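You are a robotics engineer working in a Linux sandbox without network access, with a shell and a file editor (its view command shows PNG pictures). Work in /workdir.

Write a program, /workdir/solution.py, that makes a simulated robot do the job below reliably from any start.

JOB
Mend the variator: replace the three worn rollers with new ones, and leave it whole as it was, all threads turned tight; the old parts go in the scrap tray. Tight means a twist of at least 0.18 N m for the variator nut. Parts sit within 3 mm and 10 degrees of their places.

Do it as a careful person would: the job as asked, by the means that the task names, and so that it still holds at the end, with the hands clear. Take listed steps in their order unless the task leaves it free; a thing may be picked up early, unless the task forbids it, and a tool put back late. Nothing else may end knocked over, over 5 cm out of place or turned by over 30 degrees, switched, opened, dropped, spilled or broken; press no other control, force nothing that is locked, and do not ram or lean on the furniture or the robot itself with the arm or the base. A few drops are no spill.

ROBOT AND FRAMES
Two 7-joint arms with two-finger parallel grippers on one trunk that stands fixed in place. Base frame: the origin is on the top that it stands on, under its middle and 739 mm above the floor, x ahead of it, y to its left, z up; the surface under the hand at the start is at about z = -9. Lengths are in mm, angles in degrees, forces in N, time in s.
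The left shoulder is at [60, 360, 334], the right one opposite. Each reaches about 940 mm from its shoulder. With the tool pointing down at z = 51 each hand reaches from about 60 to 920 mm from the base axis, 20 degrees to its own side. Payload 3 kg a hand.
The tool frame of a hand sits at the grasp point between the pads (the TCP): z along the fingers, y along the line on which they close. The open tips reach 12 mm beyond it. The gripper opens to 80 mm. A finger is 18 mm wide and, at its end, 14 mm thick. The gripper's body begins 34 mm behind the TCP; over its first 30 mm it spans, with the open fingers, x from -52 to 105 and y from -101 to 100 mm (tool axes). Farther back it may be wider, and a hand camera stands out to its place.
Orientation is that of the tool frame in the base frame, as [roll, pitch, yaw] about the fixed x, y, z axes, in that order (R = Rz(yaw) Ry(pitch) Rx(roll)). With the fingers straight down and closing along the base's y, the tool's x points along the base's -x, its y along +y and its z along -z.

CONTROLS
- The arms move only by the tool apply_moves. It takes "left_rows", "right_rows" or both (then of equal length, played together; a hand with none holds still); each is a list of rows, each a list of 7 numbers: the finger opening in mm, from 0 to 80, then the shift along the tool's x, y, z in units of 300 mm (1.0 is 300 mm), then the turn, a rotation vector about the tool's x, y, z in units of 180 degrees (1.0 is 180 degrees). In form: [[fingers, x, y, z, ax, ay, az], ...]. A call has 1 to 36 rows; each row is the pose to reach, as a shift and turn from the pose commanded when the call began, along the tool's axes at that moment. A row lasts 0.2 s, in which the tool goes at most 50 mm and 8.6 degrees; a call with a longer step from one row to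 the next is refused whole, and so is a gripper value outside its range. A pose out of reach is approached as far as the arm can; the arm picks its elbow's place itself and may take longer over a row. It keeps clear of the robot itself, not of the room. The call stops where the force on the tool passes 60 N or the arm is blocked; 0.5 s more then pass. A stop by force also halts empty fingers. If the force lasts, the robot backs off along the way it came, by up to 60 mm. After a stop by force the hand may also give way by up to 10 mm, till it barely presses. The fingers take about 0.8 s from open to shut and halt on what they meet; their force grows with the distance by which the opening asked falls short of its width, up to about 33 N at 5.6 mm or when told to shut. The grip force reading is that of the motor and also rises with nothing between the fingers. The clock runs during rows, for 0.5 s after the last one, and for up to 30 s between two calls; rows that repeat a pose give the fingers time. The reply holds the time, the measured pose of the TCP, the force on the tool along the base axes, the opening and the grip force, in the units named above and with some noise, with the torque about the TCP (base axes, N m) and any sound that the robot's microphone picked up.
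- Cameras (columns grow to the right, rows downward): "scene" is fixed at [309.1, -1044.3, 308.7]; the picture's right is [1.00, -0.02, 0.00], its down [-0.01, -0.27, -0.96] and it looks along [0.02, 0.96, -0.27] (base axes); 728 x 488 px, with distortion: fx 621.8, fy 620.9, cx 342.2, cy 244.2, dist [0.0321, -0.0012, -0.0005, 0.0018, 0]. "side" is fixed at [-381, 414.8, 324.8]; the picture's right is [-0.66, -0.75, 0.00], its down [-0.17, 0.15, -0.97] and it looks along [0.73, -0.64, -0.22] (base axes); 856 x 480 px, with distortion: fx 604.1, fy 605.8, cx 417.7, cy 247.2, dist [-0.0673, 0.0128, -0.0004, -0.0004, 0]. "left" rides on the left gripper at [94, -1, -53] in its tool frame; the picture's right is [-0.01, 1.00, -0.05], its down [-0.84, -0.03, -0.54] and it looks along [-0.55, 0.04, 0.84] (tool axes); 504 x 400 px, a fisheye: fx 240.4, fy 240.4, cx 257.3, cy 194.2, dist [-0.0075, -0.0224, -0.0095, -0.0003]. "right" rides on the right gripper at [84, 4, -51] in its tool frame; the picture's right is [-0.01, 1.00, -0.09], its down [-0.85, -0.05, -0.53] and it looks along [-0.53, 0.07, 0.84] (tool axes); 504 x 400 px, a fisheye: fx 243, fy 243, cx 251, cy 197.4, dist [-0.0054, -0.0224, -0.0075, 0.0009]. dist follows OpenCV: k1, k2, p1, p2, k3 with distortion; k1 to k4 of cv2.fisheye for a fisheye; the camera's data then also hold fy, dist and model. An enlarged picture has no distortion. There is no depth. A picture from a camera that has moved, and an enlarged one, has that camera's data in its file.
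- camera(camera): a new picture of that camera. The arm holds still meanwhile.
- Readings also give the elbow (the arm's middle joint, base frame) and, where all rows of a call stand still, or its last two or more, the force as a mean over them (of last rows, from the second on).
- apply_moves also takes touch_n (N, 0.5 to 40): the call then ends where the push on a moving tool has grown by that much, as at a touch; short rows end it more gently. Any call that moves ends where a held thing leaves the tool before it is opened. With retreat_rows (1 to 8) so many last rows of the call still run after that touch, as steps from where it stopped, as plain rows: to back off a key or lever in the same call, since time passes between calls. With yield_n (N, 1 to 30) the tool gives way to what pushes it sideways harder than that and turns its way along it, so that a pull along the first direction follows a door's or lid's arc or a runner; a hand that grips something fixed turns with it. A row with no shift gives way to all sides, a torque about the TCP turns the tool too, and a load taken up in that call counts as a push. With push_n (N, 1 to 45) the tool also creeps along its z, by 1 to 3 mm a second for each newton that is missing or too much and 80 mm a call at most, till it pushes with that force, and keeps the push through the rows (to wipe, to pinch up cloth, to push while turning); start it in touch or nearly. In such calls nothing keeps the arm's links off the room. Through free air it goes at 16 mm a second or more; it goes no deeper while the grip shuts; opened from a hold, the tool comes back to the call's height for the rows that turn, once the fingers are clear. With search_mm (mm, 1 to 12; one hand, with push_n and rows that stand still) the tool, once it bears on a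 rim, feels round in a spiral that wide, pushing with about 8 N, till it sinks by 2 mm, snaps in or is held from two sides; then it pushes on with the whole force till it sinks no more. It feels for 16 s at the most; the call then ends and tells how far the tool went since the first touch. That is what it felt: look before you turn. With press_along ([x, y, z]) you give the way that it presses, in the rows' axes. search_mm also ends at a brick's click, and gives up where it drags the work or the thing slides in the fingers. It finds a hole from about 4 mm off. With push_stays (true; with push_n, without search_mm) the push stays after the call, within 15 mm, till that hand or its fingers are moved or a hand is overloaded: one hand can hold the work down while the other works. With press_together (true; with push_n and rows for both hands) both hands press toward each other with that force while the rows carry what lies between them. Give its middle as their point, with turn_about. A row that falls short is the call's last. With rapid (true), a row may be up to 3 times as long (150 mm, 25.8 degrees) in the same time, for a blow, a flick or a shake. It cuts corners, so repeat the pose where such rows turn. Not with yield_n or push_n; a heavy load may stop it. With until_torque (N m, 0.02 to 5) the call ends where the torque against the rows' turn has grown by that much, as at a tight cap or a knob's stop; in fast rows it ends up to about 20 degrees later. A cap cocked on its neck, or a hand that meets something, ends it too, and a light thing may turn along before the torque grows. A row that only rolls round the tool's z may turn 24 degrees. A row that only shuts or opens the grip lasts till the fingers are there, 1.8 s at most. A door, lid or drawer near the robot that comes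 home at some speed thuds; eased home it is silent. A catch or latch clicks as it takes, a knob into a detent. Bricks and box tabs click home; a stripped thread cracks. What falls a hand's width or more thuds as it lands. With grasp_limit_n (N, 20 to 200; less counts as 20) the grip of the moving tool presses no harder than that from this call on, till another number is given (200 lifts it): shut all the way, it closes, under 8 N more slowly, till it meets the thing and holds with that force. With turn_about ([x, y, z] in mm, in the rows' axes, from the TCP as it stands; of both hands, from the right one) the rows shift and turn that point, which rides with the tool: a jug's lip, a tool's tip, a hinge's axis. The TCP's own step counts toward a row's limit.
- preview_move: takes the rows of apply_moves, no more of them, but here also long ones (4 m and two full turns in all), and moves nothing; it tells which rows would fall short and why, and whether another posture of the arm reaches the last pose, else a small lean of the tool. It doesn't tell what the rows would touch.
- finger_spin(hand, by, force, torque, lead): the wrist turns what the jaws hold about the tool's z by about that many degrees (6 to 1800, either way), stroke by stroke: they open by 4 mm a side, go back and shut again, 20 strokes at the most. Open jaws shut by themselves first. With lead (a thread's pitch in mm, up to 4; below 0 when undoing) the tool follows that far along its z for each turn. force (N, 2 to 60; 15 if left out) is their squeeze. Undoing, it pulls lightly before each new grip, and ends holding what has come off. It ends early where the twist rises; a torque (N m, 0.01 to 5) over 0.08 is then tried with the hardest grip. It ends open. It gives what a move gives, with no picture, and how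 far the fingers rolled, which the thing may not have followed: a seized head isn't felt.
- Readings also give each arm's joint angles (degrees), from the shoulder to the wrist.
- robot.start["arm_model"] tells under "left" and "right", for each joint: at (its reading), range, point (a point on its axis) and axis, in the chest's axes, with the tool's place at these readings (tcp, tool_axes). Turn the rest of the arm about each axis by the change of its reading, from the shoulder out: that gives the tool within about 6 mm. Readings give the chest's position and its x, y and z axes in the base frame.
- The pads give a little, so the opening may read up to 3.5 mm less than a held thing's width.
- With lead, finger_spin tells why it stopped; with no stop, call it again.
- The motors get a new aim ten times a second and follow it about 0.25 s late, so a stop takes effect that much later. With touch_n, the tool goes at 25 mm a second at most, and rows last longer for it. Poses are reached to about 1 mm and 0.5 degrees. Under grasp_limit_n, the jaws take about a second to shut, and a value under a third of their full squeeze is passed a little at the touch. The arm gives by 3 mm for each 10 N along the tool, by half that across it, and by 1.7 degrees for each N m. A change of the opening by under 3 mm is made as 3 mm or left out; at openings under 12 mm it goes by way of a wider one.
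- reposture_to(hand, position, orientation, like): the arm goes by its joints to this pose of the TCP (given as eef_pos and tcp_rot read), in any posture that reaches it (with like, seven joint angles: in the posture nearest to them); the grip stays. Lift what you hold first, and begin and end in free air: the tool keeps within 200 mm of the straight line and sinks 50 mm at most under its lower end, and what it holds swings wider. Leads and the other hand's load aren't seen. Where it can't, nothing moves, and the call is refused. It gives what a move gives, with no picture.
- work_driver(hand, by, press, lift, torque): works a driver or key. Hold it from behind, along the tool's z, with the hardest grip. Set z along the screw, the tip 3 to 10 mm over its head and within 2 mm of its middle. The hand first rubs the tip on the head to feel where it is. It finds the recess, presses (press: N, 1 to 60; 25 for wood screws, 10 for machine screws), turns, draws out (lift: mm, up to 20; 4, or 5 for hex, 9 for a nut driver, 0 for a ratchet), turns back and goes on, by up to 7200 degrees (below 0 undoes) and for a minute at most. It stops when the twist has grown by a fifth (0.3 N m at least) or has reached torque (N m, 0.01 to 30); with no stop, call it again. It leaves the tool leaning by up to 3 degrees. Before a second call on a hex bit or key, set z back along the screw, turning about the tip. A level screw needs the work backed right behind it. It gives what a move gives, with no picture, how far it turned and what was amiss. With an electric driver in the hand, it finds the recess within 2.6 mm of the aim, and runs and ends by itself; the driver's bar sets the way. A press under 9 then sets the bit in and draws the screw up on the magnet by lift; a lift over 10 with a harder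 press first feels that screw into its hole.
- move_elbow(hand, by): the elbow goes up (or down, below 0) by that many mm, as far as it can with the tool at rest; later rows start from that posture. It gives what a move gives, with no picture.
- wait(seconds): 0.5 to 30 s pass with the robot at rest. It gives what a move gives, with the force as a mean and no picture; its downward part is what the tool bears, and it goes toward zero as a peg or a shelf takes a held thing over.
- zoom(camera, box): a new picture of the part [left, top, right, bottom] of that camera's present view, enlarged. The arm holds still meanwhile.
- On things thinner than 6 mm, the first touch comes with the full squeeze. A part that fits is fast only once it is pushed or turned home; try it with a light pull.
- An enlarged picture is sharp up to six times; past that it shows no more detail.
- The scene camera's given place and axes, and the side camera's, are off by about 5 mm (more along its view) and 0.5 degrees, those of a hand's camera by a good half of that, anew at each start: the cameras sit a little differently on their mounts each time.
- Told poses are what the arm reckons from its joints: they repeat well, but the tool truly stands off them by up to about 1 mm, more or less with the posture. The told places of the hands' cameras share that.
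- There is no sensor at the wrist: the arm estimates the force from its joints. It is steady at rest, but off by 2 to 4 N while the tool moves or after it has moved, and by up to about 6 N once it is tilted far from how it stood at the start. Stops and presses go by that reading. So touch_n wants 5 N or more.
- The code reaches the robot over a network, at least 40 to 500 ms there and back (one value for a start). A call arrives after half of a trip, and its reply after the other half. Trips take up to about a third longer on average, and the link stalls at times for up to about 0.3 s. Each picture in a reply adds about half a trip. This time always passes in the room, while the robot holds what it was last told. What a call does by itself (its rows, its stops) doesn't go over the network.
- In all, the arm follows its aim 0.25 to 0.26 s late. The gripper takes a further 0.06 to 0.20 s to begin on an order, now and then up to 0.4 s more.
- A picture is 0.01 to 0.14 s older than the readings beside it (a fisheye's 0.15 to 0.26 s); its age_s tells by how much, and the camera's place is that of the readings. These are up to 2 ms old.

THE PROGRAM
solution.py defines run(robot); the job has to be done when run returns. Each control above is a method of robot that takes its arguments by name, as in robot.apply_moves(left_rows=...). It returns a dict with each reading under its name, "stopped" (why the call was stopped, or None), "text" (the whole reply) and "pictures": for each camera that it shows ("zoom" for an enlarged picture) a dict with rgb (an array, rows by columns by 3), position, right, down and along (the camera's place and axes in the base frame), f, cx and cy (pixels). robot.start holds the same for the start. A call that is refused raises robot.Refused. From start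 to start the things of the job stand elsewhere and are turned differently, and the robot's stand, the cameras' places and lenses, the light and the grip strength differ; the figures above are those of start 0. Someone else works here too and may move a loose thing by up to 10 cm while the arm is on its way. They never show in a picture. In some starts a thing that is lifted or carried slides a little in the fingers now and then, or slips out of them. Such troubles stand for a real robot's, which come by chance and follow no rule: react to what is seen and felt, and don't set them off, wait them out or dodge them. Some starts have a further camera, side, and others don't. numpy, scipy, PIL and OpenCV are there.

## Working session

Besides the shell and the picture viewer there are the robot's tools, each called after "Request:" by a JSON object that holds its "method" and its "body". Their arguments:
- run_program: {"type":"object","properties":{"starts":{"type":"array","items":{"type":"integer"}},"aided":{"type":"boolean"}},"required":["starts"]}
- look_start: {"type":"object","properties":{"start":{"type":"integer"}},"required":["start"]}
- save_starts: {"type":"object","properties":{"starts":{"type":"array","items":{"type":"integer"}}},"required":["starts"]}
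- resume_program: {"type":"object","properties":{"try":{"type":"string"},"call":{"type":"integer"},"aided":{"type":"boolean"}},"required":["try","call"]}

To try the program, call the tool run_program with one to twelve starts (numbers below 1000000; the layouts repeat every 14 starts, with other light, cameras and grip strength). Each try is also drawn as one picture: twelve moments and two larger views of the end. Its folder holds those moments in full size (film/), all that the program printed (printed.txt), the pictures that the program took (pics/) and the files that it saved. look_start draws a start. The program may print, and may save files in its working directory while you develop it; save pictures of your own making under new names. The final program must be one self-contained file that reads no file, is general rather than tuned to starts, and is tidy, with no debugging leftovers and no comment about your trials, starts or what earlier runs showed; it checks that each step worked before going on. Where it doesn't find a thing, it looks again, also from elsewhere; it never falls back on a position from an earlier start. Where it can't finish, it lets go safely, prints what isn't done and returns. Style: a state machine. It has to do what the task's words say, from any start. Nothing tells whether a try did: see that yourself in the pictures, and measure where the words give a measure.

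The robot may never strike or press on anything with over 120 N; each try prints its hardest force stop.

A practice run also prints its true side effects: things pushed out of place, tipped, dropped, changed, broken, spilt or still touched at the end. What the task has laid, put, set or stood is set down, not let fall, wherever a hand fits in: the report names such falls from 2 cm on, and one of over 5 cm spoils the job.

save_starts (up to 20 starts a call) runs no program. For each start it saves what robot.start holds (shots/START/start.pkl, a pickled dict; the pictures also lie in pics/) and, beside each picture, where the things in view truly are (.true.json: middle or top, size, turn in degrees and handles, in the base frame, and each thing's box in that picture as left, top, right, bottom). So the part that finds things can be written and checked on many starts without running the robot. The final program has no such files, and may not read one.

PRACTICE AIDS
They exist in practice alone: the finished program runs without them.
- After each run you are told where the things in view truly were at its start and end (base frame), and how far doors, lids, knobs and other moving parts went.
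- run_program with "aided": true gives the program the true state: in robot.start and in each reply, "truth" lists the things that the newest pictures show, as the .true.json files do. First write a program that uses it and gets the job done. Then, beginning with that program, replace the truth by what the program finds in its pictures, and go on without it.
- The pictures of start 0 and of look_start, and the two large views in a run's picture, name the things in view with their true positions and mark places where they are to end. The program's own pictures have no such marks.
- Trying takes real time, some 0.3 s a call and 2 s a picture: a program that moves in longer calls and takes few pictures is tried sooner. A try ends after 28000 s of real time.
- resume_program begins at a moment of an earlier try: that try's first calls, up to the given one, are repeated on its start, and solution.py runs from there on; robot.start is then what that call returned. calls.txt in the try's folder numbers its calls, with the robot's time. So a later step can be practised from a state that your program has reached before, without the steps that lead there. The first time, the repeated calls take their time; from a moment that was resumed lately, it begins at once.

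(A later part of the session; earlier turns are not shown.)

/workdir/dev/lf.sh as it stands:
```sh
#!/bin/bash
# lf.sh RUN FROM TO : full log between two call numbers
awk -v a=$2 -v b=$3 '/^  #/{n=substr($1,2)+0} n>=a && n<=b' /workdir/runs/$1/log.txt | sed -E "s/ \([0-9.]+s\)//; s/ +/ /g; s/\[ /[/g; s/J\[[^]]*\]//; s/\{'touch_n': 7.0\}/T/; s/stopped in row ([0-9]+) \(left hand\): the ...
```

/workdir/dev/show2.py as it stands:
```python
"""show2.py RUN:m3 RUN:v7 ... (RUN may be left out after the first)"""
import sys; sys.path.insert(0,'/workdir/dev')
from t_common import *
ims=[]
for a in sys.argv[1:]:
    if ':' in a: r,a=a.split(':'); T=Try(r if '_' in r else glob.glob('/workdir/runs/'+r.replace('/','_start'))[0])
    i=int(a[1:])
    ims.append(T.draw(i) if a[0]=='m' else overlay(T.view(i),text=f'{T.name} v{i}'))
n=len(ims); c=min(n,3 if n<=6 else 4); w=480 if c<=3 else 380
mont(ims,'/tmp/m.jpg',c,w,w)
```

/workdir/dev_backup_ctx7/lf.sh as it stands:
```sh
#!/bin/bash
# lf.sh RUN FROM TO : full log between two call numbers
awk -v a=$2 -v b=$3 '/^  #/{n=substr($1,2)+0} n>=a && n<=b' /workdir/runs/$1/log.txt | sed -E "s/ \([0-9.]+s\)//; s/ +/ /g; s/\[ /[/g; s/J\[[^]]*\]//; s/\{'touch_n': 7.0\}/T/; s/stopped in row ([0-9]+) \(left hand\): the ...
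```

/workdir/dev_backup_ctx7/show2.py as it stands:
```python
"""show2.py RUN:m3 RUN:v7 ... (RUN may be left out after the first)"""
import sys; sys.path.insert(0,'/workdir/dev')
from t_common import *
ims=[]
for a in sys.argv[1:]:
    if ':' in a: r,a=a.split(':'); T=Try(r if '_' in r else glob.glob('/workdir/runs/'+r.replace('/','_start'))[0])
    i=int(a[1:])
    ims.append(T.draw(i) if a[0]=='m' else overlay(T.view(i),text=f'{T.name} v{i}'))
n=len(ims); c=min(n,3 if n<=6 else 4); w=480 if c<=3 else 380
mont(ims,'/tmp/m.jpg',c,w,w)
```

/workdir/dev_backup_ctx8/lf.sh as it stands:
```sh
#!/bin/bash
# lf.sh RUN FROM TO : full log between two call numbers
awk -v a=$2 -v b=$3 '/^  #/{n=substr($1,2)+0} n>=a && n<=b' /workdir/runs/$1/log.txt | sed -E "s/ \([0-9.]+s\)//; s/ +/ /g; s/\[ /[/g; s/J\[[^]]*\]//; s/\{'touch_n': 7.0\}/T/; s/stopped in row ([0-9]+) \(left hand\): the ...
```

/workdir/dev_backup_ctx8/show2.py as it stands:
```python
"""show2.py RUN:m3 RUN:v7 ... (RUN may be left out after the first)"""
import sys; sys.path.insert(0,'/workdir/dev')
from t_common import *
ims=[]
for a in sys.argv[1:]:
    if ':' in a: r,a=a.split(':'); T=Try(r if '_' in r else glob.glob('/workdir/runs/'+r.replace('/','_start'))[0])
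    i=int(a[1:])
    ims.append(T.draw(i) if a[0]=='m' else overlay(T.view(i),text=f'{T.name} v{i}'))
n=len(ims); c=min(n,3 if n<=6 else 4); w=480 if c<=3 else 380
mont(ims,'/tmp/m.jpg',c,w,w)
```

Request:
{"method": "run_program", "body": {"starts": [137,148,149,150,151,152,153,154,155,156,157,158], "aided": true}}

```text
start 137: the program ran to its end; ended at 1092 s after 637 calls; force stops 0; side effects: none; picture: runs/036_start137/film.png
truly, at the start (base frame, mm): variator pulley middle [160.0, -135.0, 40.0], turned -87.0 degrees; cream roller middle [212.0, 229.0, 13.0], turned -175.0 degrees; cream roller middle [216.0, 182.0, 13.0], turned -175.0 degrees; cream roller middle [201.0, 138.0, 13.0], turned -170.0 degrees; ramp plate middle [160.0, -135.0, 53.0], turned -87.0 degrees; starter gear middle [160.0, -135.0, 65.0], turned -87.0 degrees; thick washer middle [160.0, -135.0, 72.0], turned -87.0 degrees; variator nut middle [160.0, -135.0, 81.0], turned 43.0 degrees; scrap tray top [355.0, -344.0, -1.0], turned -91.0 degrees; variator leaflet middle [589.0, -73.0, 132.0], turned -88.0 degrees; scrap tray middle [355.0, -344.0, 12.0], turned -91.0 degrees; black rag middle [543.0, 209.0, 12.0], its own corners [[595.0, 254.0, 7.0], [550.0, 240.0, -5.0], [577.0, 218.0, 19.0], [591.0, 204.0, -5.0]], 23% lying open; red towel middle [639.0, -439.0, 15.0], its own corners [[652.0, -439.0, -4.0], [530.0, -393.0, -2.0], [611.0, -510.0, -1.0], [710.0, -444.0, -4.0]], 20% lying open; blue roller board middle [298.0, 162.0, 4.0], turned -85.0 degrees
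truly, at the end (base frame, mm): variator pulley middle [159.0, -133.0, 40.0], turned -87.0 degrees; cream roller middle [132.0, -150.0, 38.0], turned 33.0 degrees; cream roller middle [157.0, -102.0, 38.0], turned -87.0 degrees; cream roller middle [186.0, -147.0, 38.0], turned 153.0 degrees; ramp plate middle [159.0, -133.0, 53.0], turned -87.0 degrees; starter gear middle [158.0, -133.0, 65.0], turned -176.0 degrees; thick washer middle [159.0, -133.0, 72.0], turned -165.0 degrees; variator nut middle [159.0, -133.0, 78.0], turned 29.0 degrees; worn roller middle [352.0, -347.0, 8.0], turned 113.0 degrees; worn roller middle [344.0, -328.0, 8.0], turned 113.0 degrees; worn roller middle [362.0, -372.0, 8.0], turned 113.0 degrees; scrap tray top [355.0, -345.0, -1.0], turned -91.0 degrees; scrap tray middle [355.0, -345.0, 12.0], turned -91.0 degrees; variator leaflet middle [589.0, -73.0, 132.0], turned -88.0 degrees; blue roller board middle [298.0, 162.0, 4.0], turned -85.0 degrees
Done: the variator is mended.

start 148: the program ran to its end; ended at 897 s after 631 calls; force stops 0; side effects: none; picture: runs/036_start148/film.png
truly, at the start (base frame, mm): variator pulley middle [326.0, -196.0, 43.0], turned -60.0 degrees; cream roller middle [341.0, -223.0, 41.0], turned -60.0 degrees; cream roller middle [167.0, 126.0, 16.0], turned -175.0 degrees; cream roller middle [180.0, 178.0, 16.0], turned -174.0 degrees; cream roller middle [168.0, 95.0, 16.0], turned -162.0 degrees; ramp plate middle [326.0, -196.0, 56.0], turned -60.0 degrees; starter gear middle [326.0, -196.0, 68.0], turned -60.0 degrees; thick washer middle [326.0, -196.0, 74.0], turned -60.0 degrees; variator nut middle [326.0, -196.0, 81.0], turned -60.0 degrees;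 worn roller middle [311.0, -223.0, 41.0], turned -120.0 degrees; scrap tray top [292.0, -402.0, 3.0], turned -108.0 degrees; variator leaflet middle [580.0, -157.0, 139.0], turned -83.0 degrees; black rag middle [498.0, 155.0, 16.0], its own corners [[551.0, 199.0, 11.0], [505.0, 186.0, -1.0], [532.0, 164.0, 23.0], [545.0, 149.0, -1.0]], 23% lying open; scrap tray middle [292.0, -402.0, 18.0], turned -108.0 degrees; blue roller board middle [266.0, 112.0, 8.0], turned -84.0 degrees; red towel middle [580.0, -494.0, 19.0], its own corners [[593.0, -495.0, 0.0], [472.0, -447.0, 2.0], [551.0, -566.0, 3.0], [651.0, -502.0, 0.0]], 20% lying open
truly, at the end (base frame, mm): variator pulley middle [328.0, -199.0, 43.0], turned -60.0 degrees; cream roller middle [344.0, -226.0, 42.0], turned -60.0 degrees; cream roller middle [313.0, -226.0, 41.0], turned 60.0 degrees; cream roller middle [343.0, -173.0, 41.0], turned 60.0 degrees; cream roller middle [358.0, -200.0, 41.0], turned 180.0 degrees; cream roller middle [297.0, -199.0, 41.0], turned 180.0 degrees; cream roller middle [313.0, -173.0, 42.0], turned -60.0 degrees; ramp plate middle [328.0, -199.0, 56.0], turned -60.0 degrees; starter gear middle [328.0, -200.0, 68.0], turned -61.0 degrees; thick washer middle [328.0, -199.0, 74.0], turned -62.0 degrees; variator nut middle [328.0, -199.0, 81.0], turned 48.0 degrees; worn roller middle [284.0, -383.0, 13.0], turned 107.0 degrees; worn roller middle [290.0, -407.0, 13.0], turned 107.0 degrees; worn roller middle [279.0, -361.0, 12.0], turned 108.0 degrees; scrap tray top [290.0, -402.0, 3.0], turned -107.0 degrees; variator leaflet middle [580.0, -157.0, 139.0], turned -83.0 degrees
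Done: the variator is mended.

start 149: the program ran to its end; ended at 941 s after 615 calls; force stops 0; side effects: none; picture: runs/036_start149/film.png
truly, at the start (base frame, mm): variator pulley middle [188.0, -124.0, 39.0], turned -43.0 degrees; cream roller middle [247.0, 219.0, 12.0], turned -171.0 degrees; cream roller middle [239.0, 267.0, 12.0], turned -171.0 degrees; cream roller middle [254.0, 172.0, 12.0], turned -171.0 degrees; ramp plate middle [188.0, -124.0, 53.0], turned -43.0 degrees; starter gear middle [188.0, -124.0, 65.0], turned -43.0 degrees; thick washer middle [188.0, -124.0, 72.0], turned -43.0 degrees; variator nut middle [188.0, -124.0, 79.0], turned 46.0 degrees; scrap tray top [337.0, -337.0, -3.0], turned -99.0 degrees; black rag middle [531.0, 229.0, 10.0], its own corners [[586.0, 271.0, 6.0], [540.0, 260.0, -6.0], [566.0, 237.0, 17.0], [578.0, 222.0, -6.0]], 23% lying open; variator leaflet middle [632.0, -96.0, 129.0], turned -87.0 degrees; red towel middle [583.0, -423.0, 14.0], its own corners [[596.0, -424.0, -6.0], [477.0, -370.0, -3.0], [551.0, -493.0, -3.0], [653.0, -434.0, -6.0]], 20% lying open; blue roller board middle [332.0, 204.0, 3.0], turned -81.0 degrees; scrap tray middle [337.0, -337.0, 10.0], turned -99.0 degrees; blue work t-shirt middle [450.0, 460.0, 37.0], its own corners (two of the hem, then the upper outer ends) [[437.0, 553.0, -4.0], [469.0, 451.0, -5.0], [317.0, 533.0, 5.0], [505.0, 532.0, -6.0]], the middle of its top edge [425.0, 348.0, -2.0], 12% lying open
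truly, at the end (base frame, mm): variator pulley middle [189.0, -129.0, 39.0], turned -43.0 degrees; cream roller middle [212.0, -151.0, 38.0], turned -42.0 degrees; cream roller middle [165.0, -108.0, 38.0], turned -43.0 degrees; cream roller middle [196.0, -99.0, 38.0], turned 77.0 degrees; cream roller middle [182.0, -161.0, 38.0], turned 77.0 degrees; cream roller middle [158.0, -139.0, 38.0], turned -163.0 degrees; cream roller middle [219.0, -120.0, 38.0], turned -163.0 degrees; ramp plate middle [189.0, -130.0, 53.0], turned -43.0 degrees; starter gear middle [189.0, -130.0, 65.0], turned -44.0 degrees; thick washer middle [189.0, -130.0, 72.0], turned -46.0 degrees; variator nut middle [189.0, -129.0, 79.0], turned -2.0 degrees; worn roller middle [329.0, -318.0, 7.0], turned 112.0 degrees; worn roller middle [337.0, -345.0, 7.0], turned 112.0 degrees; worn roller middle [347.0, -366.0, 7.0], turned 112.0 degrees; scrap tray top [338.0, -339.0, -3.0], turned -99.0 degrees; scrap tray middle [338.0, -339.0, 10.0], turned -99.0 degrees
Done: the variator is mended.

start 150: the program ran to its end; ended at 794 s after 558 calls; force stops 0; side effects: none; picture: runs/036_start150/film.png
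truly, at the start (base frame, mm): variator pulley middle [354.0, -174.0, 42.0], turned -92.0 degrees; cream roller middle [148.0, 78.0, 16.0], turned -168.0 degrees; cream roller middle [113.0, 121.0, 16.0], turned -155.0 degrees; cream roller middle [161.0, 33.0, 16.0], turned -164.0 degrees; ramp plate middle [354.0, -174.0, 55.0], turned -92.0 degrees; starter gear middle [354.0, -174.0, 67.0], turned -92.0 degrees; thick washer middle [354.0, -174.0, 74.0], turned -92.0 degrees; variator nut middle [354.0, -174.0, 84.0], turned -149.0 degrees; scrap tray top [390.0, -431.0, 2.0], turned -55.0 degrees; variator leaflet middle [624.0, -130.0, 135.0], turned -75.0 degrees; scrap tray middle [390.0, -431.0, 17.0], turned -55.0 degrees; black rag middle [467.0, 139.0, 15.0], its own corners [[513.0, 190.0, 10.0], [470.0, 171.0, -2.0], [500.0, 152.0, 22.0], [515.0, 140.0, -2.0]], 23% lying open; red towel middle [640.0, -493.0, 18.0], its own corners [[653.0, -491.0, -1.0], [526.0, -461.0, 1.0], [621.0, -567.0, 2.0], [711.0, -490.0, -1.0]], 20% lying open; blue roller board middle [232.0, 73.0, 7.0], turned -74.0 degrees
truly, at the end (base frame, mm): variator pulley middle [356.0, -172.0, 42.0], turned -93.0 degrees; cream roller middle [354.0, -203.0, 41.0], turned -93.0 degrees; cream roller middle [357.0, -142.0, 41.0], turned -93.0 degrees; cream roller middle [383.0, -158.0, 41.0], turned 27.0 degrees; cream roller middle [329.0, -186.0, 41.0], turned -153.0 degrees; cream roller middle [330.0, -155.0, 41.0], turned 147.0 degrees; cream roller middle [382.0, -189.0, 41.0], turned 147.0 degrees; ramp plate middle [356.0, -172.0, 55.0], turned -93.0 degrees; starter gear middle [356.0, -172.0, 67.0], turned -95.0 degrees; thick washer middle [356.0, -172.0, 74.0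], turned -151.0 degrees; variator nut middle [356.0, -172.0, 81.0], turned -12.0 degrees; worn roller middle [389.0, -454.0, 12.0], turned -48.0 degrees; worn roller middle [380.0, -397.0, 12.0], turned 113.0 degrees; worn roller middle [388.0, -416.0, 12.0], turned 113.0 degrees; scrap tray top [391.0, -431.0, 2.0], turned -55.0 degrees; variator leaflet middle [624.0, -130.0, 135.0], turned -75.0 degrees
Done: the variator is mended.

start 151: the program ran to its end; ended at 959 s after 571 calls; force stops 0; side effects: none; picture: runs/036_start151/film.png
truly, at the start (base frame, mm): variator pulley middle [160.0, -135.0, 40.0], turned -87.0 degrees; cream roller middle [212.0, 229.0, 13.0], turned -175.0 degrees; cream roller middle [216.0, 182.0, 13.0], turned -175.0 degrees; cream roller middle [201.0, 138.0, 13.0], turned -170.0 degrees; ramp plate middle [160.0, -135.0, 53.0], turned -87.0 degrees; starter gear middle [160.0, -135.0, 65.0], turned -87.0 degrees; thick washer middle [160.0, -135.0, 72.0], turned -87.0 degrees; variator nut middle [160.0, -135.0, 81.0], turned 43.0 degrees; scrap tray top [355.0, -344.0, -1.0], turned -91.0 degrees; variator leaflet middle [589.0, -73.0, 132.0], turned -88.0 degrees; scrap tray middle [355.0, -344.0, 12.0], turned -91.0 degrees; black rag middle [543.0, 209.0, 12.0], its own corners [[595.0, 254.0, 7.0], [550.0, 240.0, -5.0], [577.0, 218.0, 19.0], [591.0, 204.0, -5.0]], 23% lying open; red towel middle [639.0, -439.0, 15.0], its own corners [[652.0, -439.0, -4.0], [530.0, -393.0, -2.0], [611.0, -510.0, -1.0], [710.0, -444.0, -4.0]], 20% lying open; blue roller board middle [298.0, 162.0, 4.0], turned -85.0 degrees
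truly, at the end (base frame, mm): variator pulley middle [162.0, -141.0, 40.0], turned -86.0 degrees; cream roller middle [164.0, -172.0, 38.0], turned -86.0 degrees; cream roller middle [136.0, -159.0, 38.0], turned 34.0 degrees; cream roller middle [188.0, -124.0, 38.0], turned 34.0 degrees; cream roller middle [160.0, -111.0, 38.0], turned -86.0 degrees; cream roller middle [134.0, -127.0, 38.0], turned 154.0 degrees; cream roller middle [190.0, -155.0, 38.0], turned 154.0 degrees; ramp plate middle [162.0, -141.0, 53.0], turned -87.0 degrees; starter gear middle [162.0, -141.0, 65.0], turned -89.0 degrees; thick washer middle [163.0, -141.0, 72.0], turned -95.0 degrees; variator nut middle [162.0, -141.0, 78.0], turned 23.0 degrees; worn roller middle [356.0, -355.0, 8.0], turned 113.0 degrees; worn roller middle [345.0, -332.0, 8.0], turned 113.0 degrees; worn roller middle [362.0, -376.0, 8.0], turned 113.0 degrees; scrap tray top [355.0, -346.0, -1.0], turned -91.0 degrees; scrap tray middle [355.0, -346.0, 12.0], turned -91.0 degrees
Done: the variator is mended.

start 152: the program ran to its end; ended at 890 s after 596 calls; force stops 0; side effects: none; picture: runs/036_start152/film.png
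truly, at the start (base frame, mm): variator pulley middle [280.0, -88.0, 42.0], turned -117.0 degrees; cream roller middle [240.0, 260.0, 16.0], turned 166.0 degrees; cream roller middle [229.0, 215.0, 16.0], turned -10.0 degrees; cream roller middle [251.0, 305.0, 16.0], turned 166.0 degrees; ramp plate middle [280.0, -88.0, 55.0], turned -117.0 degrees; starter gear middle [280.0, -88.0, 67.0], turned -117.0 degrees; thick washer middle [280.0, -88.0, 74.0], turned -117.0 degrees; variator nut middle [280.0, -88.0, 83.0], turned 170.0 degrees; scrap tray top [324.0, -326.0, 2.0], turned -64.0 degrees; red towel middle [568.0, -367.0, 18.0], its own corners [[581.0, -369.0, -1.0], [465.0, -310.0, 1.0], [533.0, -436.0, 2.0], [638.0, -381.0, -1.0]], 20% lying open; black rag middle [544.0, 287.0, 15.0], its own corners [[600.0, 326.0, 10.0], [554.0, 317.0, -1.0], [579.0, 293.0, 22.0], [590.0, 277.0, -1.0]], 23% lying open; variator leaflet middle [603.0, -18.0, 122.0], turned -94.0 degrees; scrap tray middle [324.0, -326.0, 15.0], turned -64.0 degrees; blue roller board middle [310.0, 214.0, 7.0], turned -104.0 degrees; blue work t-shirt middle [472.0, 521.0, 42.0], its own corners (two of the hem, then the upper outer ends) [[463.0, 614.0, 1.0], [491.0, 511.0, 0.0], [342.0, 599.0, 10.0], [531.0, 590.0, -1.0]], the middle of its top edge [442.0, 410.0, 3.0], 12% lying open
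truly, at the end (base frame, mm): variator pulley middle [280.0, -87.0, 42.0], turned -117.0 degrees; cream roller middle [266.0, -114.0, 41.0], turned -117.0 degrees; cream roller middle [297.0, -113.0, 41.0], turned -57.0 degrees; cream roller middle [294.0, -60.0, 41.0], turned -117.0 degrees; cream roller middle [310.0, -86.0, 41.0], turned 3.0 degrees; cream roller middle [264.0, -62.0, 41.0], turned 123.0 degrees; cream roller middle [249.0, -89.0, 41.0], turned 3.0 degrees; ramp plate middle [280.0, -87.0, 55.0], turned -118.0 degrees; starter gear middle [280.0, -87.0, 67.0], turned -120.0 degrees; thick washer middle [280.0, -87.0, 74.0], turned 134.0 degrees; variator nut middle [280.0, -87.0, 80.0], turned 8.0 degrees; worn roller middle [329.0, -355.0, 11.0], turned 111.0 degrees; worn roller middle [323.0, -330.0, 11.0], turned 111.0 degrees; worn roller middle [314.0, -311.0, 11.0], turned 111.0 degrees; scrap tray top [324.0, -327.0, 2.0], turned -64.0 degrees; scrap tray middle [324.0, -327.0, 15.0], turned -64.0 degrees
Done: the variator is mended.

start 153: the program ran to its end; ended at 861 s after 591 calls; force stops 0; side effects: none; picture: runs/036_start153/film.png
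truly, at the start (base frame, mm): variator pulley middle [368.0, -235.0, 42.0], turned -79.0 degrees; cream roller middle [374.0, -266.0, 40.0], turned -79.0 degrees; cream roller middle [212.0, 188.0, 15.0], turned -154.0 degrees; cream roller middle [243.0, 132.0, 15.0], turned -161.0 degrees; cream roller middle [213.0, 221.0, 15.0], turned -161.0 degrees; ramp plate middle [368.0, -235.0, 55.0], turned -79.0 degrees; starter gear middle [368.0, -235.0, 67.0], turned -79.0 degrees; thick washer middle [368.0, -235.0, 74.0], turned -79.0 degrees; variator nut middle [368.0, -235.0, 82.0], turned -123.0 degrees; worn roller middle [345.0, -256.0, 40.0], turned -139.0 degrees; scrap tray top [405.0, -405.0, 1.0], turned -87.0 degrees; variator leaflet middle [639.0, -66.0, 123.0], turned -74.0 degrees; scrap tray middle [405.0, -405.0, 14.0], turned -87.0 degrees; red towel middle [645.0, -427.0, 18.0], its own corners [[658.0, -426.0, -2.0], [532.0, -391.0, 1.0], [624.0, -501.0, 1.0], [716.0, -427.0, -2.0]], 20% lying open; black rag middle [492.0, 210.0, 14.0], its own corners [[541.0, 259.0, 10.0], [497.0, 241.0, -2.0], [526.0, 222.0, 21.0], [540.0, 209.0, -2.0]], 23% lying open
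truly, at the end (base frame, mm): variator pulley middle [377.0, -220.0, 42.0], turned -80.0 degrees; cream roller middle [382.0, -250.0, 41.0], turned -80.0 degrees; cream roller middle [348.0, -209.0, 41.0], turned -20.0 degrees; cream roller middle [400.0, -200.0, 41.0], turned -140.0 degrees; cream roller middle [353.0, -240.0, 41.0], turned 40.0 degrees; ramp plate middle [377.0, -220.0, 55.0], turned -80.0 degrees; starter gear middle [377.0, -220.0, 67.0], turned -80.0 degrees; thick washer middle [377.0, -220.0, 74.0], turned -53.0 degrees; variator nut middle [377.0, -220.0, 80.0], turned -120.0 degrees; worn roller middle [427.0, -371.0, 11.0], turned 114.0 degrees; worn roller middle [397.0, -390.0, 11.0], turned 115.0 degrees; worn roller middle [386.0, -369.0, 11.0], turned 114.0 degrees; scrap tray top [405.0, -405.0, 1.0], turned -87.0 degrees; variator leaflet middle [639.0, -66.0, 123.0], turned -74.0 degrees; scrap tray middle [405.0, -405.0, 14.0], turned -87.0 degrees; blue roller board middle [312.0, 175.0, 7.0], turned -71.0 degrees
Done: the variator is mended.

start 154: the program ran to its end; ended at 814 s after 573 calls; force stops 0; side effects: none; picture: runs/036_start154/film.png
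truly, at the start (base frame, mm): variator pulley middle [221.0, -129.0, 37.0], turned -48.0 degrees; cream roller middle [243.0, 121.0, 9.0], turned -177.0 degrees; cream roller middle [227.0, 211.0, 9.0], turned -3.0 degrees; cream roller middle [228.0, 159.0, 9.0], turned -160.0 degrees; ramp plate middle [221.0, -129.0, 50.0], turned -48.0 degrees; starter gear middle [221.0, -129.0, 63.0], turned -48.0 degrees; thick washer middle [221.0, -129.0, 69.0], turned -48.0 degrees; variator nut middle [221.0, -129.0, 76.0], turned -48.0 degrees; scrap tray top [370.0, -458.0, -6.0], turned -103.0 degrees; black rag middle [530.0, 188.0, 8.0], its own corners [[580.0, 234.0, 3.0], [536.0, 219.0, -9.0], [564.0, 198.0, 15.0], [577.0, 185.0, -9.0]], 23% lying open; red towel middle [646.0, -456.0, 11.0], its own corners [[659.0, -456.0, -8.0], [536.0, -414.0, -6.0], [621.0, -529.0, -5.0], [717.0, -460.0, -9.0]], 20% lying open; variator leaflet middle [610.0, -95.0, 118.0], turned -78.0 degrees; scrap tray middle [370.0, -458.0, 7.0], turned -103.0 degrees; blue roller board middle [329.0, 138.0, 0.0], turned -76.0 degrees; blue work t-shirt middle [426.0, 409.0, 34.0], its own corners (two of the hem, then the upper outer ends) [[403.0, 500.0, -6.0], [446.0, 402.0, -8.0], [286.0, 468.0, 3.0], [474.0, 486.0, -8.0]], the middle of its top edge [412.0, 295.0, -5.0], 12% lying open
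truly, at the end (base frame, mm): variator pulley middle [222.0, -127.0, 37.0], turned -46.0 degrees; cream roller middle [245.0, -150.0, 35.0], turned -46.0 degrees; cream roller middle [253.0, -120.0, 35.0], turned -166.0 degrees; cream roller middle [231.0, -97.0, 35.0], turned 74.0 degrees; cream roller middle [213.0, -158.0, 35.0], turned -106.0 degrees; cream roller middle [192.0, -134.0, 35.0], turned -166.0 degrees; cream roller middle [200.0, -104.0, 35.0], turned -46.0 degrees; ramp plate middle [222.0, -127.0, 50.0], turned -47.0 degrees; starter gear middle [222.0, -127.0, 63.0], turned -62.0 degrees; thick washer middle [223.0, -127.0, 69.0], turned -93.0 degrees; variator nut middle [222.0, -127.0, 76.0], turned 74.0 degrees; worn roller middle [362.0, -451.0, 4.0], turned 111.0 degrees; worn roller middle [397.0, -440.0, 4.0], turned 111.0 degrees; worn roller middle [355.0, -414.0, 4.0], turned 111.0 degrees; scrap tray top [370.0, -459.0, -6.0], turned -103.0 degrees; variator leaflet middle [610.0, -95.0, 118.0], turned -78.0 degrees
Done: the variator is mended.

start 155: the program ran to its end; ended at 887 s after 567 calls; force stops 0; side effects: none; picture: runs/036_start155/film.png
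truly, at the start (base frame, mm): variator pulley middle [376.0, -170.0, 39.0], turned -26.0 degrees; cream roller middle [191.0, 128.0, 11.0], turned -161.0 degrees; cream roller middle [196.0, 174.0, 11.0], turned -170.0 degrees; cream roller middle [208.0, 76.0, 11.0], turned -162.0 degrees; ramp plate middle [376.0, -170.0, 51.0], turned -26.0 degrees; starter gear middle [376.0, -170.0, 64.0], turned -26.0 degrees; thick washer middle [376.0, -170.0, 70.0], turned -26.0 degrees; variator nut middle [376.0, -170.0, 77.0], turned -26.0 degrees; scrap tray top [379.0, -419.0, -2.0], turned -98.0 degrees; variator leaflet middle [591.0, -102.0, 136.0], turned -80.0 degrees; red towel middle [636.0, -443.0, 14.0], its own corners [[649.0, -442.0, -5.0], [524.0, -407.0, -3.0], [615.0, -517.0, -2.0], [708.0, -443.0, -5.0]], 20% lying open; scrap tray middle [379.0, -419.0, 12.0], turned -98.0 degrees; black rag middle [485.0, 193.0, 11.0], its own corners [[533.0, 243.0, 6.0], [490.0, 225.0, -6.0], [519.0, 206.0, 18.0], [533.0, 193.0, -6.0]], 23% lying open; blue roller board middle [278.0, 119.0, 3.0], turned -72.0 degrees
truly, at the end (base frame, mm): variator pulley middle [376.0, -170.0, 39.0], turned -26.0 degrees; cream roller middle [404.0, -184.0, 37.0], turned -26.0 degrees; cream roller middle [348.0, -156.0, 37.0], turned -25.0 degrees; cream roller middle [374.0, -139.0, 37.0], turned 94.0 degrees; cream roller middle [350.0, -188.0, 37.0], turned 33.0 degrees; cream roller middle [402.0, -153.0, 37.0], turned -146.0 degrees; cream roller middle [378.0, -201.0, 37.0], turned -86.0 degrees; ramp plate middle [376.0, -170.0, 51.0], turned -27.0 degrees; starter gear middle [376.0, -170.0, 64.0], turned -55.0 degrees; thick washer middle [376.0, -170.0,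 70.0], turned -67.0 degrees; variator nut middle [376.0, -170.0, 77.0], turned 46.0 degrees; worn roller middle [397.0, -389.0, 8.0], turned 112.0 degrees; worn roller middle [365.0, -406.0, 8.0], turned 113.0 degrees; worn roller middle [380.0, -430.0, 8.0], turned 111.0 degrees; scrap tray top [379.0, -420.0, -2.0], turned -98.0 degrees; variator leaflet middle [591.0, -102.0, 136.0], turned -80.0 degrees
Done: the variator is mended.

start 156: the program ran to its end; ended at 852 s after 587 calls; force stops 0; side effects: none; picture: runs/036_start156/film.png
truly, at the start (base frame, mm): variator pulley middle [303.0, -273.0, 37.0], turned -140.0 degrees; cream roller middle [247.0, 66.0, 10.0], turned -173.0 degrees; cream roller middle [249.0, 37.0, 10.0], turned -163.0 degrees; cream roller middle [242.0, 112.0, 10.0], turned -173.0 degrees; ramp plate middle [303.0, -273.0, 50.0], turned -140.0 degrees; starter gear middle [303.0, -273.0, 62.0], turned -140.0 degrees; thick washer middle [303.0, -273.0, 69.0], turned -140.0 degrees; variator nut middle [303.0, -273.0, 75.0], turned -140.0 degrees; scrap tray top [380.0, -498.0, -4.0], turned -93.0 degrees; scrap tray middle [380.0, -498.0, 9.0], turned -93.0 degrees; variator leaflet middle [586.0, -221.0, 134.0], turned -86.0 degrees; red towel middle [595.0, -585.0, 13.0], its own corners [[608.0, -586.0, -6.0], [491.0, -529.0, -4.0], [561.0, -654.0, -3.0], [665.0, -597.0, -7.0]], 20% lying open; black rag middle [564.0, 69.0, 10.0], its own corners [[620.0, 109.0, 5.0], [574.0, 100.0, -7.0], [599.0, 75.0, 17.0], [611.0, 60.0, -7.0]], 23% lying open; blue roller board middle [329.0, 47.0, 2.0], turned -83.0 degrees
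truly, at the end (base frame, mm): variator pulley middle [308.0, -268.0, 37.0], turned -140.0 degrees; cream roller middle [284.0, -287.0, 36.0], turned -140.0 degrees; cream roller middle [279.0, -257.0, 36.0], turned -20.0 degrees; cream roller middle [337.0, -278.0, 36.0], turned -20.0 degrees; cream roller middle [332.0, -248.0, 36.0], turned 40.0 degrees; cream roller middle [303.0, -237.0, 36.0], turned 100.0 degrees; cream roller middle [313.0, -298.0, 36.0], turned 100.0 degrees; ramp plate middle [308.0, -267.0, 50.0], turned -140.0 degrees; starter gear middle [308.0, -268.0, 62.0], turned -164.0 degrees; thick washer middle [308.0, -268.0, 69.0], turned -173.0 degrees; variator nut middle [308.0, -268.0, 75.0], turned 78.0 degrees; worn roller middle [336.0, -436.0, 6.0], turned 122.0 degrees; worn roller middle [358.0, -472.0, 6.0], turned 111.0 degrees; worn roller middle [396.0, -466.0, 6.0], turned 110.0 degrees; scrap tray top [379.0, -498.0, -4.0], turned -92.0 degrees; blue roller board middle [330.0, 47.0, 2.0], turned -83.0 degrees
Done: the variator is mended.

start 157: the program ran to its end; ended at 994 s after 609 calls; force stops 0; side effects: none; picture: runs/036_start157/film.png
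truly, at the start (base frame, mm): variator pulley middle [310.0, -182.0, 44.0], turned -120.0 degrees; cream roller middle [293.0, -210.0, 42.0], turned -120.0 degrees; cream roller middle [217.0, 185.0, 15.0], turned -162.0 degrees; cream roller middle [201.0, 215.0, 15.0], turned -177.0 degrees; cream roller middle [205.0, 116.0, 15.0], turned -177.0 degrees; ramp plate middle [310.0, -182.0, 57.0], turned -120.0 degrees; starter gear middle [310.0, -182.0, 70.0], turned -120.0 degrees; thick washer middle [310.0, -182.0, 77.0], turned -120.0 degrees; variator nut middle [310.0, -182.0, 84.0], turned -120.0 degrees; worn roller middle [326.0, -210.0, 42.0], turned -60.0 degrees; scrap tray top [384.0, -371.0, 1.0], turned -70.0 degrees; variator leaflet middle [592.0, -64.0, 131.0], turned -84.0 degrees; scrap tray middle [384.0, -371.0, 15.0], turned -70.0 degrees; red towel middle [618.0, -441.0, 17.0], its own corners [[632.0, -440.0, -3.0], [508.0, -400.0, 0.0], [594.0, -514.0, 1.0], [690.0, -444.0, -3.0]], 20% lying open; black rag middle [498.0, 202.0, 13.0], its own corners [[549.0, 250.0, 9.0], [504.0, 234.0, -3.0], [532.0, 213.0, 20.0], [546.0, 200.0, -3.0]], 23% lying open; blue roller board middle [288.0, 139.0, 6.0], turned -87.0 degrees
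truly, at the end (base frame, mm): variator pulley middle [312.0, -183.0, 44.0], turned -119.0 degrees; cream roller middle [296.0, -211.0, 42.0], turned -119.0 degrees; cream roller middle [279.0, -184.0, 42.0], turned 1.0 degrees; cream roller middle [345.0, -183.0, 42.0], turned 1.0 degrees; cream roller middle [328.0, -155.0, 42.0], turned -119.0 degrees; cream roller middle [295.0, -155.0, 42.0], turned 121.0 degrees; cream roller middle [329.0, -211.0, 42.0], turned 121.0 degrees; ramp plate middle [312.0, -183.0, 57.0], turned -120.0 degrees; starter gear middle [312.0, -183.0, 70.0], turned -120.0 degrees; thick washer middle [312.0, -183.0, 77.0], turned -122.0 degrees; variator nut middle [312.0, -183.0, 84.0], turned -107.0 degrees; worn roller middle [369.0, -351.0, 11.0], turned 114.0 degrees; worn roller middle [379.0, -374.0, 11.0], turned 114.0 degrees; worn roller middle [390.0, -395.0, 11.0], turned 114.0 degrees; scrap tray top [384.0, -371.0, 1.0], turned -70.0 degrees; scrap tray middle [384.0, -371.0, 15.0], turned -70.0 degrees
Done: the variator is mended.

start 158: the program ran to its end; ended at 937 s after 688 calls; force stops 0; side effects: none; picture: runs/036_start158/film.png
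truly, at the start (base frame, mm): variator pulley middle [358.0, -187.0, 39.0], turned -60.0 degrees; cream roller middle [168.0, 121.0, 11.0], turned -170.0 degrees; cream roller middle [172.0, 155.0, 11.0], turned -170.0 degrees; cream roller middle [189.0, 59.0, 11.0], turned -170.0 degrees; ramp plate middle [358.0, -187.0, 52.0], turned -60.0 degrees; starter gear middle [358.0, -187.0, 64.0], turned -60.0 degrees; thick washer middle [358.0, -187.0, 71.0], turned -60.0 degrees; variator nut middle [358.0, -187.0, 81.0], turned -147.0 degrees; worn roller middle [342.0, -160.0, 37.0], turned 120.0 degrees; worn roller middle [326.0, -187.0, 37.0], turned -180.0 degrees; scrap tray top [390.0, -472.0, -4.0], turned -53.0 degrees; variator leaflet middle [586.0, -125.0, 130.0], turned -79.0 degrees; scrap tray middle [390.0, -472.0, 10.0], turned -53.0 degrees; red towel middle [621.0, -460.0, 13.0], its own corners [[635.0, -458.0, -7.0], [508.0, -428.0, -4.0], [603.0, -534.0, -4.0], [693.0, -457.0, -7.0]], 20% lying open; black rag middle [450.0, 172.0, 9.0], its own corners [[497.0, 223.0, 5.0], [453.0, 204.0, -7.0], [483.0, 185.0, 16.0], [498.0, 173.0, -7.0]], 23% lying open
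truly, at the end (base frame, mm): variator pulley middle [359.0, -187.0, 39.0], turned -60.0 degrees; cream roller middle [375.0, -215.0, 37.0], turned -60.0 degrees; cream roller middle [391.0, -187.0, 37.0], turned 0.0 degrees; cream roller middle [343.0, -160.0, 37.0], turned -60.0 degrees; cream roller middle [327.0, -187.0, 37.0], turned 1.0 degrees; cream roller middle [375.0, -160.0, 37.0], turned -120.0 degrees; cream roller middle [342.0, -215.0, 37.0], turned -120.0 degrees; ramp plate middle [359.0, -187.0, 52.0], turned -60.0 degrees; starter gear middle [358.0, -187.0, 64.0], turned -61.0 degrees; thick washer middle [358.0, -187.0, 71.0], turned -64.0 degrees; variator nut middle [359.0, -187.0, 78.0], turned 99.0 degrees; worn roller middle [360.0, -454.0, 6.0], turned 111.0 degrees; worn roller middle [387.0, -427.0, 6.0], turned 112.0 degrees; worn roller middle [402.0, -449.0, 6.0], turned 112.0 degrees; scrap tray top [392.0, -474.0, -4.0], turned -53.0 degrees; variator leaflet middle [586.0, -125.0, 130.0], turned -79.0 degrees
Done: the variator is mended.
```

```bash
cd /workdir; python3 dev/st.py 036
```

```text
== 137 slid m OPEN 3X 3S fetc put fetc [376 FETCH: left arm was held up] [377 The gear was dropped.] rumm hunt fetc [428 FETCH: gear N.A.] hunt fetc put fetc put N slid [637 Done: va]
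== 148 slid m OPEN 3X hunt fetc seat insp fetc lay fetc seat insp fetc seat insp 3P N slid [631 Done: va]
== 149 slid m OPEN 3X 3S 3P N [568 TIGHTEN: nut is not tight yet] tigh slid [615 Done: va]
== 150 m OPEN 3X 3S 3P N [558 Done: va]
== 151 slid m find OPEN 3X 3S 3P N slid [571 Done: va]
== 152 m OPEN 3X 3S fetc [325 FETCH: plate N.A.] hunt fetc lay 3P N [596 Done: va]
== 153 slid m OPEN 3X 3S fetc put fetc put fetc [402 FETCH: fingers missed washer] fetc [411 FETCH: washer N.A.] hunt fetc put N [591 Done: va]
== 154 slid m OPEN 3X 3S 3P N slid [573 Done: va]
== 155 m undo [51 UNDO_NUT: fingers missed nut] undo lay [120 LAY_DOWN: place for nut is not flat] [121 The nut was dropped.] rumm hunt take lay take lay take lay insp 3X 3S 3P N [567 Done: va]
== 156 slid m OPEN 3X hunt fetc seat insp fetc lay fetc seat insp fetc seat insp 3P N slid [587 Done: va]
== 157 slid m OPEN 3X hunt fetc seat insp fetc lay fetc seat insp fetc seat insp 3P N slid [609 Done: va]
== 158 m OPEN 3X hunt fetc seat insp fetc lay fetc seat insp fetc [321 FETCH: fingers missed new] fetc [337 FETCH: new N.A.] hunt fetc seat insp 3P N [616 TIGHTEN: nut is not tight yet] run tigh [688 Done: va]
```

```bash
cd /workdir && dev/lf.sh 036_start155 40 60 130; echo ...; dev/lf.sh 036_start155 105 145 130 | grep -v "glimpse<hunt 0.[012]"
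```

```text
 #40 a3 [365.9 -87.2 379. ] y-0.1 l33.0 w80.1 F[-1.2 -2. 1.2] Mz-0.11  
 #41 l repos0 [369.6 -160.4 189.3] y135.9 l-0.1 w80.1 F[-0.2 -0.1 1.5] Mz0.14  
 #43 a5 [376.3 -169.5 129.8] y135.9 l-0.1 w80.1 F[1.2 -1.2 1.1] Mz0.01  
 #44 v11 m11 variator<visit_shaft 0.78 at [376.2 -169.8 -5.9] off [0.2 0. 0. ] yaw -26.1 tilt 0.1
 #45 v12 m12 on_shaft<top_part 0.36 at [376.9 -170.7 74. ] off [0.6 -0.8 -4.6] yaw 7.4 tilt 0.0
 #46 a2 [376.4 -169.4 129.9] y136.0 l0.2 w26.0 F[-2.9 -2.5 2.7] Mz0.14  
 #47 a4 [376.3 -169.7 98.4] y157.3 l-0.2 w26.0 F[-1. -2. 1.6] Mz0.0  
 #48 a3 [376.4 -170.1 94.1] y157.2 l-0.2 w26.0 F[0.7 -2. 2.5] Mz-0.01  T 
 #49 a3 [376.3 -169.9 90.9] y157.7 l0.3 w26.0 F[0.2 -3.1 2.2] Mz0.02  T 
 #50 a3 [376.1 -169.9 86.2] y157.2 l0.2 w26.0 F[-1.6 -2.4 2.9] Mz0.02  T 
 #51 a2 [376.2 -170. 86.2] y157.2 l-0.2 w19.5 F[-1.3 -2.3 2.3] Mz0.03  
UNDO_NUT: the fingers missed the nut
RECOVER
 #52 a2 [376.2 -170. 86.2] y157.2 l-0.2 w19.5 F[-1.3 -2.2 2.4] Mz0.04  
 #53 a2 [376.2 -170. 86.2] y157.2 l-0.2 w26.5 F[-1.1 -1.4 2.3] Mz0.02  
 #55 a9 [376. -169.7 128.7] y157.2 l-0.2 w26.5 F[0.7 -2.5 -0.9] Mz-0.06  
UNDO_NUT
 #57 a7 [375.9 -170. 129.2] y136.1 l0.2 w26.5 F[1.6 -1.2 1.8] Mz0.12  
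 #58 v13 m13 variator<visit_shaft 0.80 at [376.4 -169.6 -6. ] off [0.2 0.2 -0.1] yaw -26.2 tilt 0.1
 #59 v14 m14 on_shaft<top_part 0.81 at [376. -169.6 72.4] off [-0.4 0. -6.1] yaw -26.1 tilt 0.0
 #60 a2 [375.9 -170. 129.2] y136.1 l0.2 w26.5 F[1.6 -1.2 2. ] Mz0.12  
...
 #105 a12 [375.5 -170. 95.4] y4.1 l0.0 w17.2 F[-2.8 -0.3 0.7] Mz0.12  
 #106 a7 [375.5 -170. 95.4] y4.2 l-0.0 w17.2 F[-3.4 0.1 0. ] Mz0.11  T STOP4
 #107 a2 [375.5 -170.1 95.4] y4.3 l-0.0 w27.0 F[0.4 -1.5 1. ] Mz0.1  
 #108 a12 [376.5 -169.5 95.5] y123.7 l0.2 w27.0 F[1.3 -0.4 1.3] Mz0.02  
 #109 a2 [376.7 -169.4 95.4] y124.2 l0.1 w27.0 F[1.3 -0.9 1.5] Mz0.02  
 #110 a2 [376.7 -170.7 95.6] y124.1 l-0.1 w17.2 F[-0.7 -2.5 0.5] Mz0.07  
 #111 a12 [375.5 -170. 96.9] y4.2 l0.2 w17.2 F[-1.8 -0.3 -0.4] Mz0.05  
 #112 a7 [376.8 -169.9 103.9] y3.8 l0.1 w17.2 F[-1.3 -2.8 1.2] Mz0.03  T 
 #113 a6 [376.8 -169.9 123.3] y3.7 l0.1 w17.2 F[-0.7 -1.9 0.1] Mz0.06  
LAY_DOWN
 #115 a5 [370.7 -160.1 190. ] y3.8 l0.1 w17.2 F[0.6 -2.6 0.1] Mz0.11  
 #116 l repos0 [331.7 -30.4 190.3] y-70.3 l0.2 w17.2 F[-0.6 -1.7 0.7] Mz0.13  
 #118 a7 [332.4 -31.5 47.4] y-69.7 l-0.3 w17.2 F[0.3 -1. 0.3] Mz0.13  
 #119 a3 [331.5 -31.5 31.8] y-70.2 l-0.3 w17.2 F[-1.1 -1.5 2.8] Mz0.07  
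 #120 a19 [331.8 -30.6 17.6] y-70.2 l-0.2 w0.0 F[1.3 -1. 3. ] Mz0.02  T stopped in row 10 (left hand): the held thing left the too
LAY_DOWN: the place for the nut is not flat
RECOVER
 #121 a2 [331.8 -30.6 17.5] y-70.2 l-0.3 w0.0 F[1.1 -1.4 3.1] Mz0.03  
The nut was dropped.
 #122 a2 [331.8 -30.6 17.5] y-70.2 l-0.3 w6.0 F[1.3 -1.4 2.8] Mz0.03  
 #124 a20 [331.7 -30.4 129.3] y-70.2 l-0.3 w6.0 F[-0.6 -2.8 -0.4] Mz0.09  
RUMMAGE
 #125 a2 [331.6 -30.4 129.1] y-70.2 l-0.3 w79.6 F[-0.6 -2.7 -0.1] Mz0.09  
 #127 a13 [377.3 -169.9 128.8] y6.0 l0.2 w79.6 F[-0.4 -0.4 1.3] Mz-0.01  
 #128 v15 m15 variator<visit_shaft 0.81 at [375.9 -170. -5.7] off [-0.5 -0.4 0.2] yaw -25.9 tilt 0.0
 #130 a17 [376.2 -169.9 129.2] y-104.2 l-0.2 w79.6 F[-1.5 -2.8 0. ] Mz0.15  
 #131 v16 m16 variator<visit_shaft 0.80 at [376.2 -169.9 -5.8] off [0.2 0.1 0.1] yaw -25.9 tilt 0.0
 #133 a17 [375.5 -170.4 129. ] y145.8 l0.0 w79.6 F[-1.1 -1. 1.1] Mz0.05  
 #134 v17 m17 variator<visit_shaft 0.78 at [376.1 -169.7 -6.1] off [-0.1 0.3 -0.2] yaw -26.0 tilt 0.1
 #135 v18 m18 on_shaft<rummage 0.15 at [388. -179.7 82.4] off [11.8 -10. 3.9] yaw -38.9 tilt 0.0
HUNT
 #136 a2 [375.5 -170.4 129. ] y145.8 l0.0 w79.6 F[-1.4 -1.4 1.1] Mz0.05  
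 #138 a5 [370.7 -159.8 190.1] y145.8 l0.0 w79.6 F[-0.1 -3.7 0.6] Mz0.07  
 #139 l repos0 [365.2 -86.9 380.3] y-0.0 l33.1 w79.6 F[-1.5 -2.2 -1.9] Mz-0.08  
 #141 a3 [365.2 -88.1 380. ] y-0.2 l33.2 w79.6 F[-0.8 -2.5 -1.7] Mz-0.1  
 #143 v20 m19 glimpse<hunt 0.99 at [330.5 -30.9 -5.9] off [-1.2 2.9 0. ] yaw 20.2 tilt 0.0
TAKE_OFF
 #145 a20 [377.3 -169.8 129.3] y-115.8 l0.1 w79.6 F[-0.5 -0.4 2.9] Mz0.18  
```

```bash
cd /workdir && dev/lf.sh 036_start158 505 688 120 | awk '/START_NUT/{p=1} p' | grep -v " a2 .* w17" | head -90
```

```text
(no output)
```

```bash
cd /workdir && awk '/^RUN_DOWN_NUT/{p=1} p' runs/036_start158/log.txt | grep -v "preview" | sed -E "s/J\[[^]]*\]//; s/ +/ /g" | grep -E "^[A-Z]|on_shaft|until_torque" | cut -c1-190; python3 dev/show2.py 036/155:m12 036/155:m14
```

```text
RUN_DOWN_NUT
 #518 v75 m92 sight_on_shaft<top_part score 0.90 at [ 358.6 -186.1 83.2] off [0.5 0.2 3.5] yaw -59.6 tilt 0.0 (0.0s)
 #525 l apply12 t733.0 [ 358.4 -186.3 96.2] y150.1 l0.1 w17.6 F[-1.3 2. -1.7] Mz0.09 {'until_torque': 0.36} 
 #530 l apply12 t744.6 [ 357.7 -185.9 95. ] y150.2 l0.1 w17.6 F[-0.9 -0.3 -1.9] Mz0.08 {'until_torque': 0.36} 
 #535 l apply12 t755.7 [ 358.3 -186.4 93.7] y150.0 l0.0 w17.6 F[ 2.9 -3.1 -1.9] Mz-0.02 {'until_torque': 0.36} 
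 #540 l apply12 t765.2 [ 357.2 -185.6 92.5] y149.8 l0.0 w17.6 F[-2.9 3.1 -1.1] Mz-0.08 {'until_torque': 0.36} 
 #545 l apply12 t774.9 [ 357.7 -186.1 92.3] y150.1 l0.1 w17.6 F[ 1.8 0.8 -2.8] Mz-0.1 {'until_torque': 0.36} 
 #550 l apply12 t786.8 [ 357.3 -185.7 90.3] y150.1 l0.0 w17.6 F[-3.1 -0.8 -0.9] Mz0.02 {'until_torque': 0.36} 
 #555 l apply12 t798.3 [ 357.6 -186.1 90. ] y158.1 l0.1 w17.6 F[ 0.8 -0.7 -1.6] Mz-0.03 {'until_torque': 0.36} stopped in row 12 (left hand): the torque grew by the amount asked; the com 
TIGHTEN
 #563 v77 m94 sight_on_shaft<top_part score 0.96 at [ 358.4 -186. 75.7] off [ 0.1 0.1 -4. ] yaw -52.3 tilt 0.0 (0.0s)
 #616 v79 m96 sight_on_shaft<top_part score 0.91 at [ 358.1 -186.7 74.8] off [-0.2 0.1 -4.8] yaw -53.0 tilt 0.0 (0.0s)
TIGHTEN: the nut is not tight yet
RECOVER
RUN_DOWN_NUT
 #626 v81 m98 sight_on_shaft<top_part score 0.94 at [ 358.6 -186.7 74.5] off [ 0. 0.2 -5.1] yaw -52.9 tilt 0.0 (0.0s)
 #633 l apply5 t884.0 [ 358.5 -186.8 88.3] y-57.6 l0.3 w17.6 F[-0.4 1.5 -0.7] Mz0.06 {'until_torque': 0.36} 
TIGHTEN
 #638 v83 m100 sight_on_shaft<top_part score 0.88 at [ 358.5 -186.8 74.4] off [ 0.1 0.1 -5.3] yaw -87.6 tilt 0.0 (0.0s)
 #680 v85 m102 sight_on_shaft<top_part score 0.77 at [ 358.3 -187.4 73.8] off [-0.2 0.2 -5.8] yaw -80.6 tilt 0.0 (0.0s)
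RECOVER
RECOVER
Done: the variator is mended.
```

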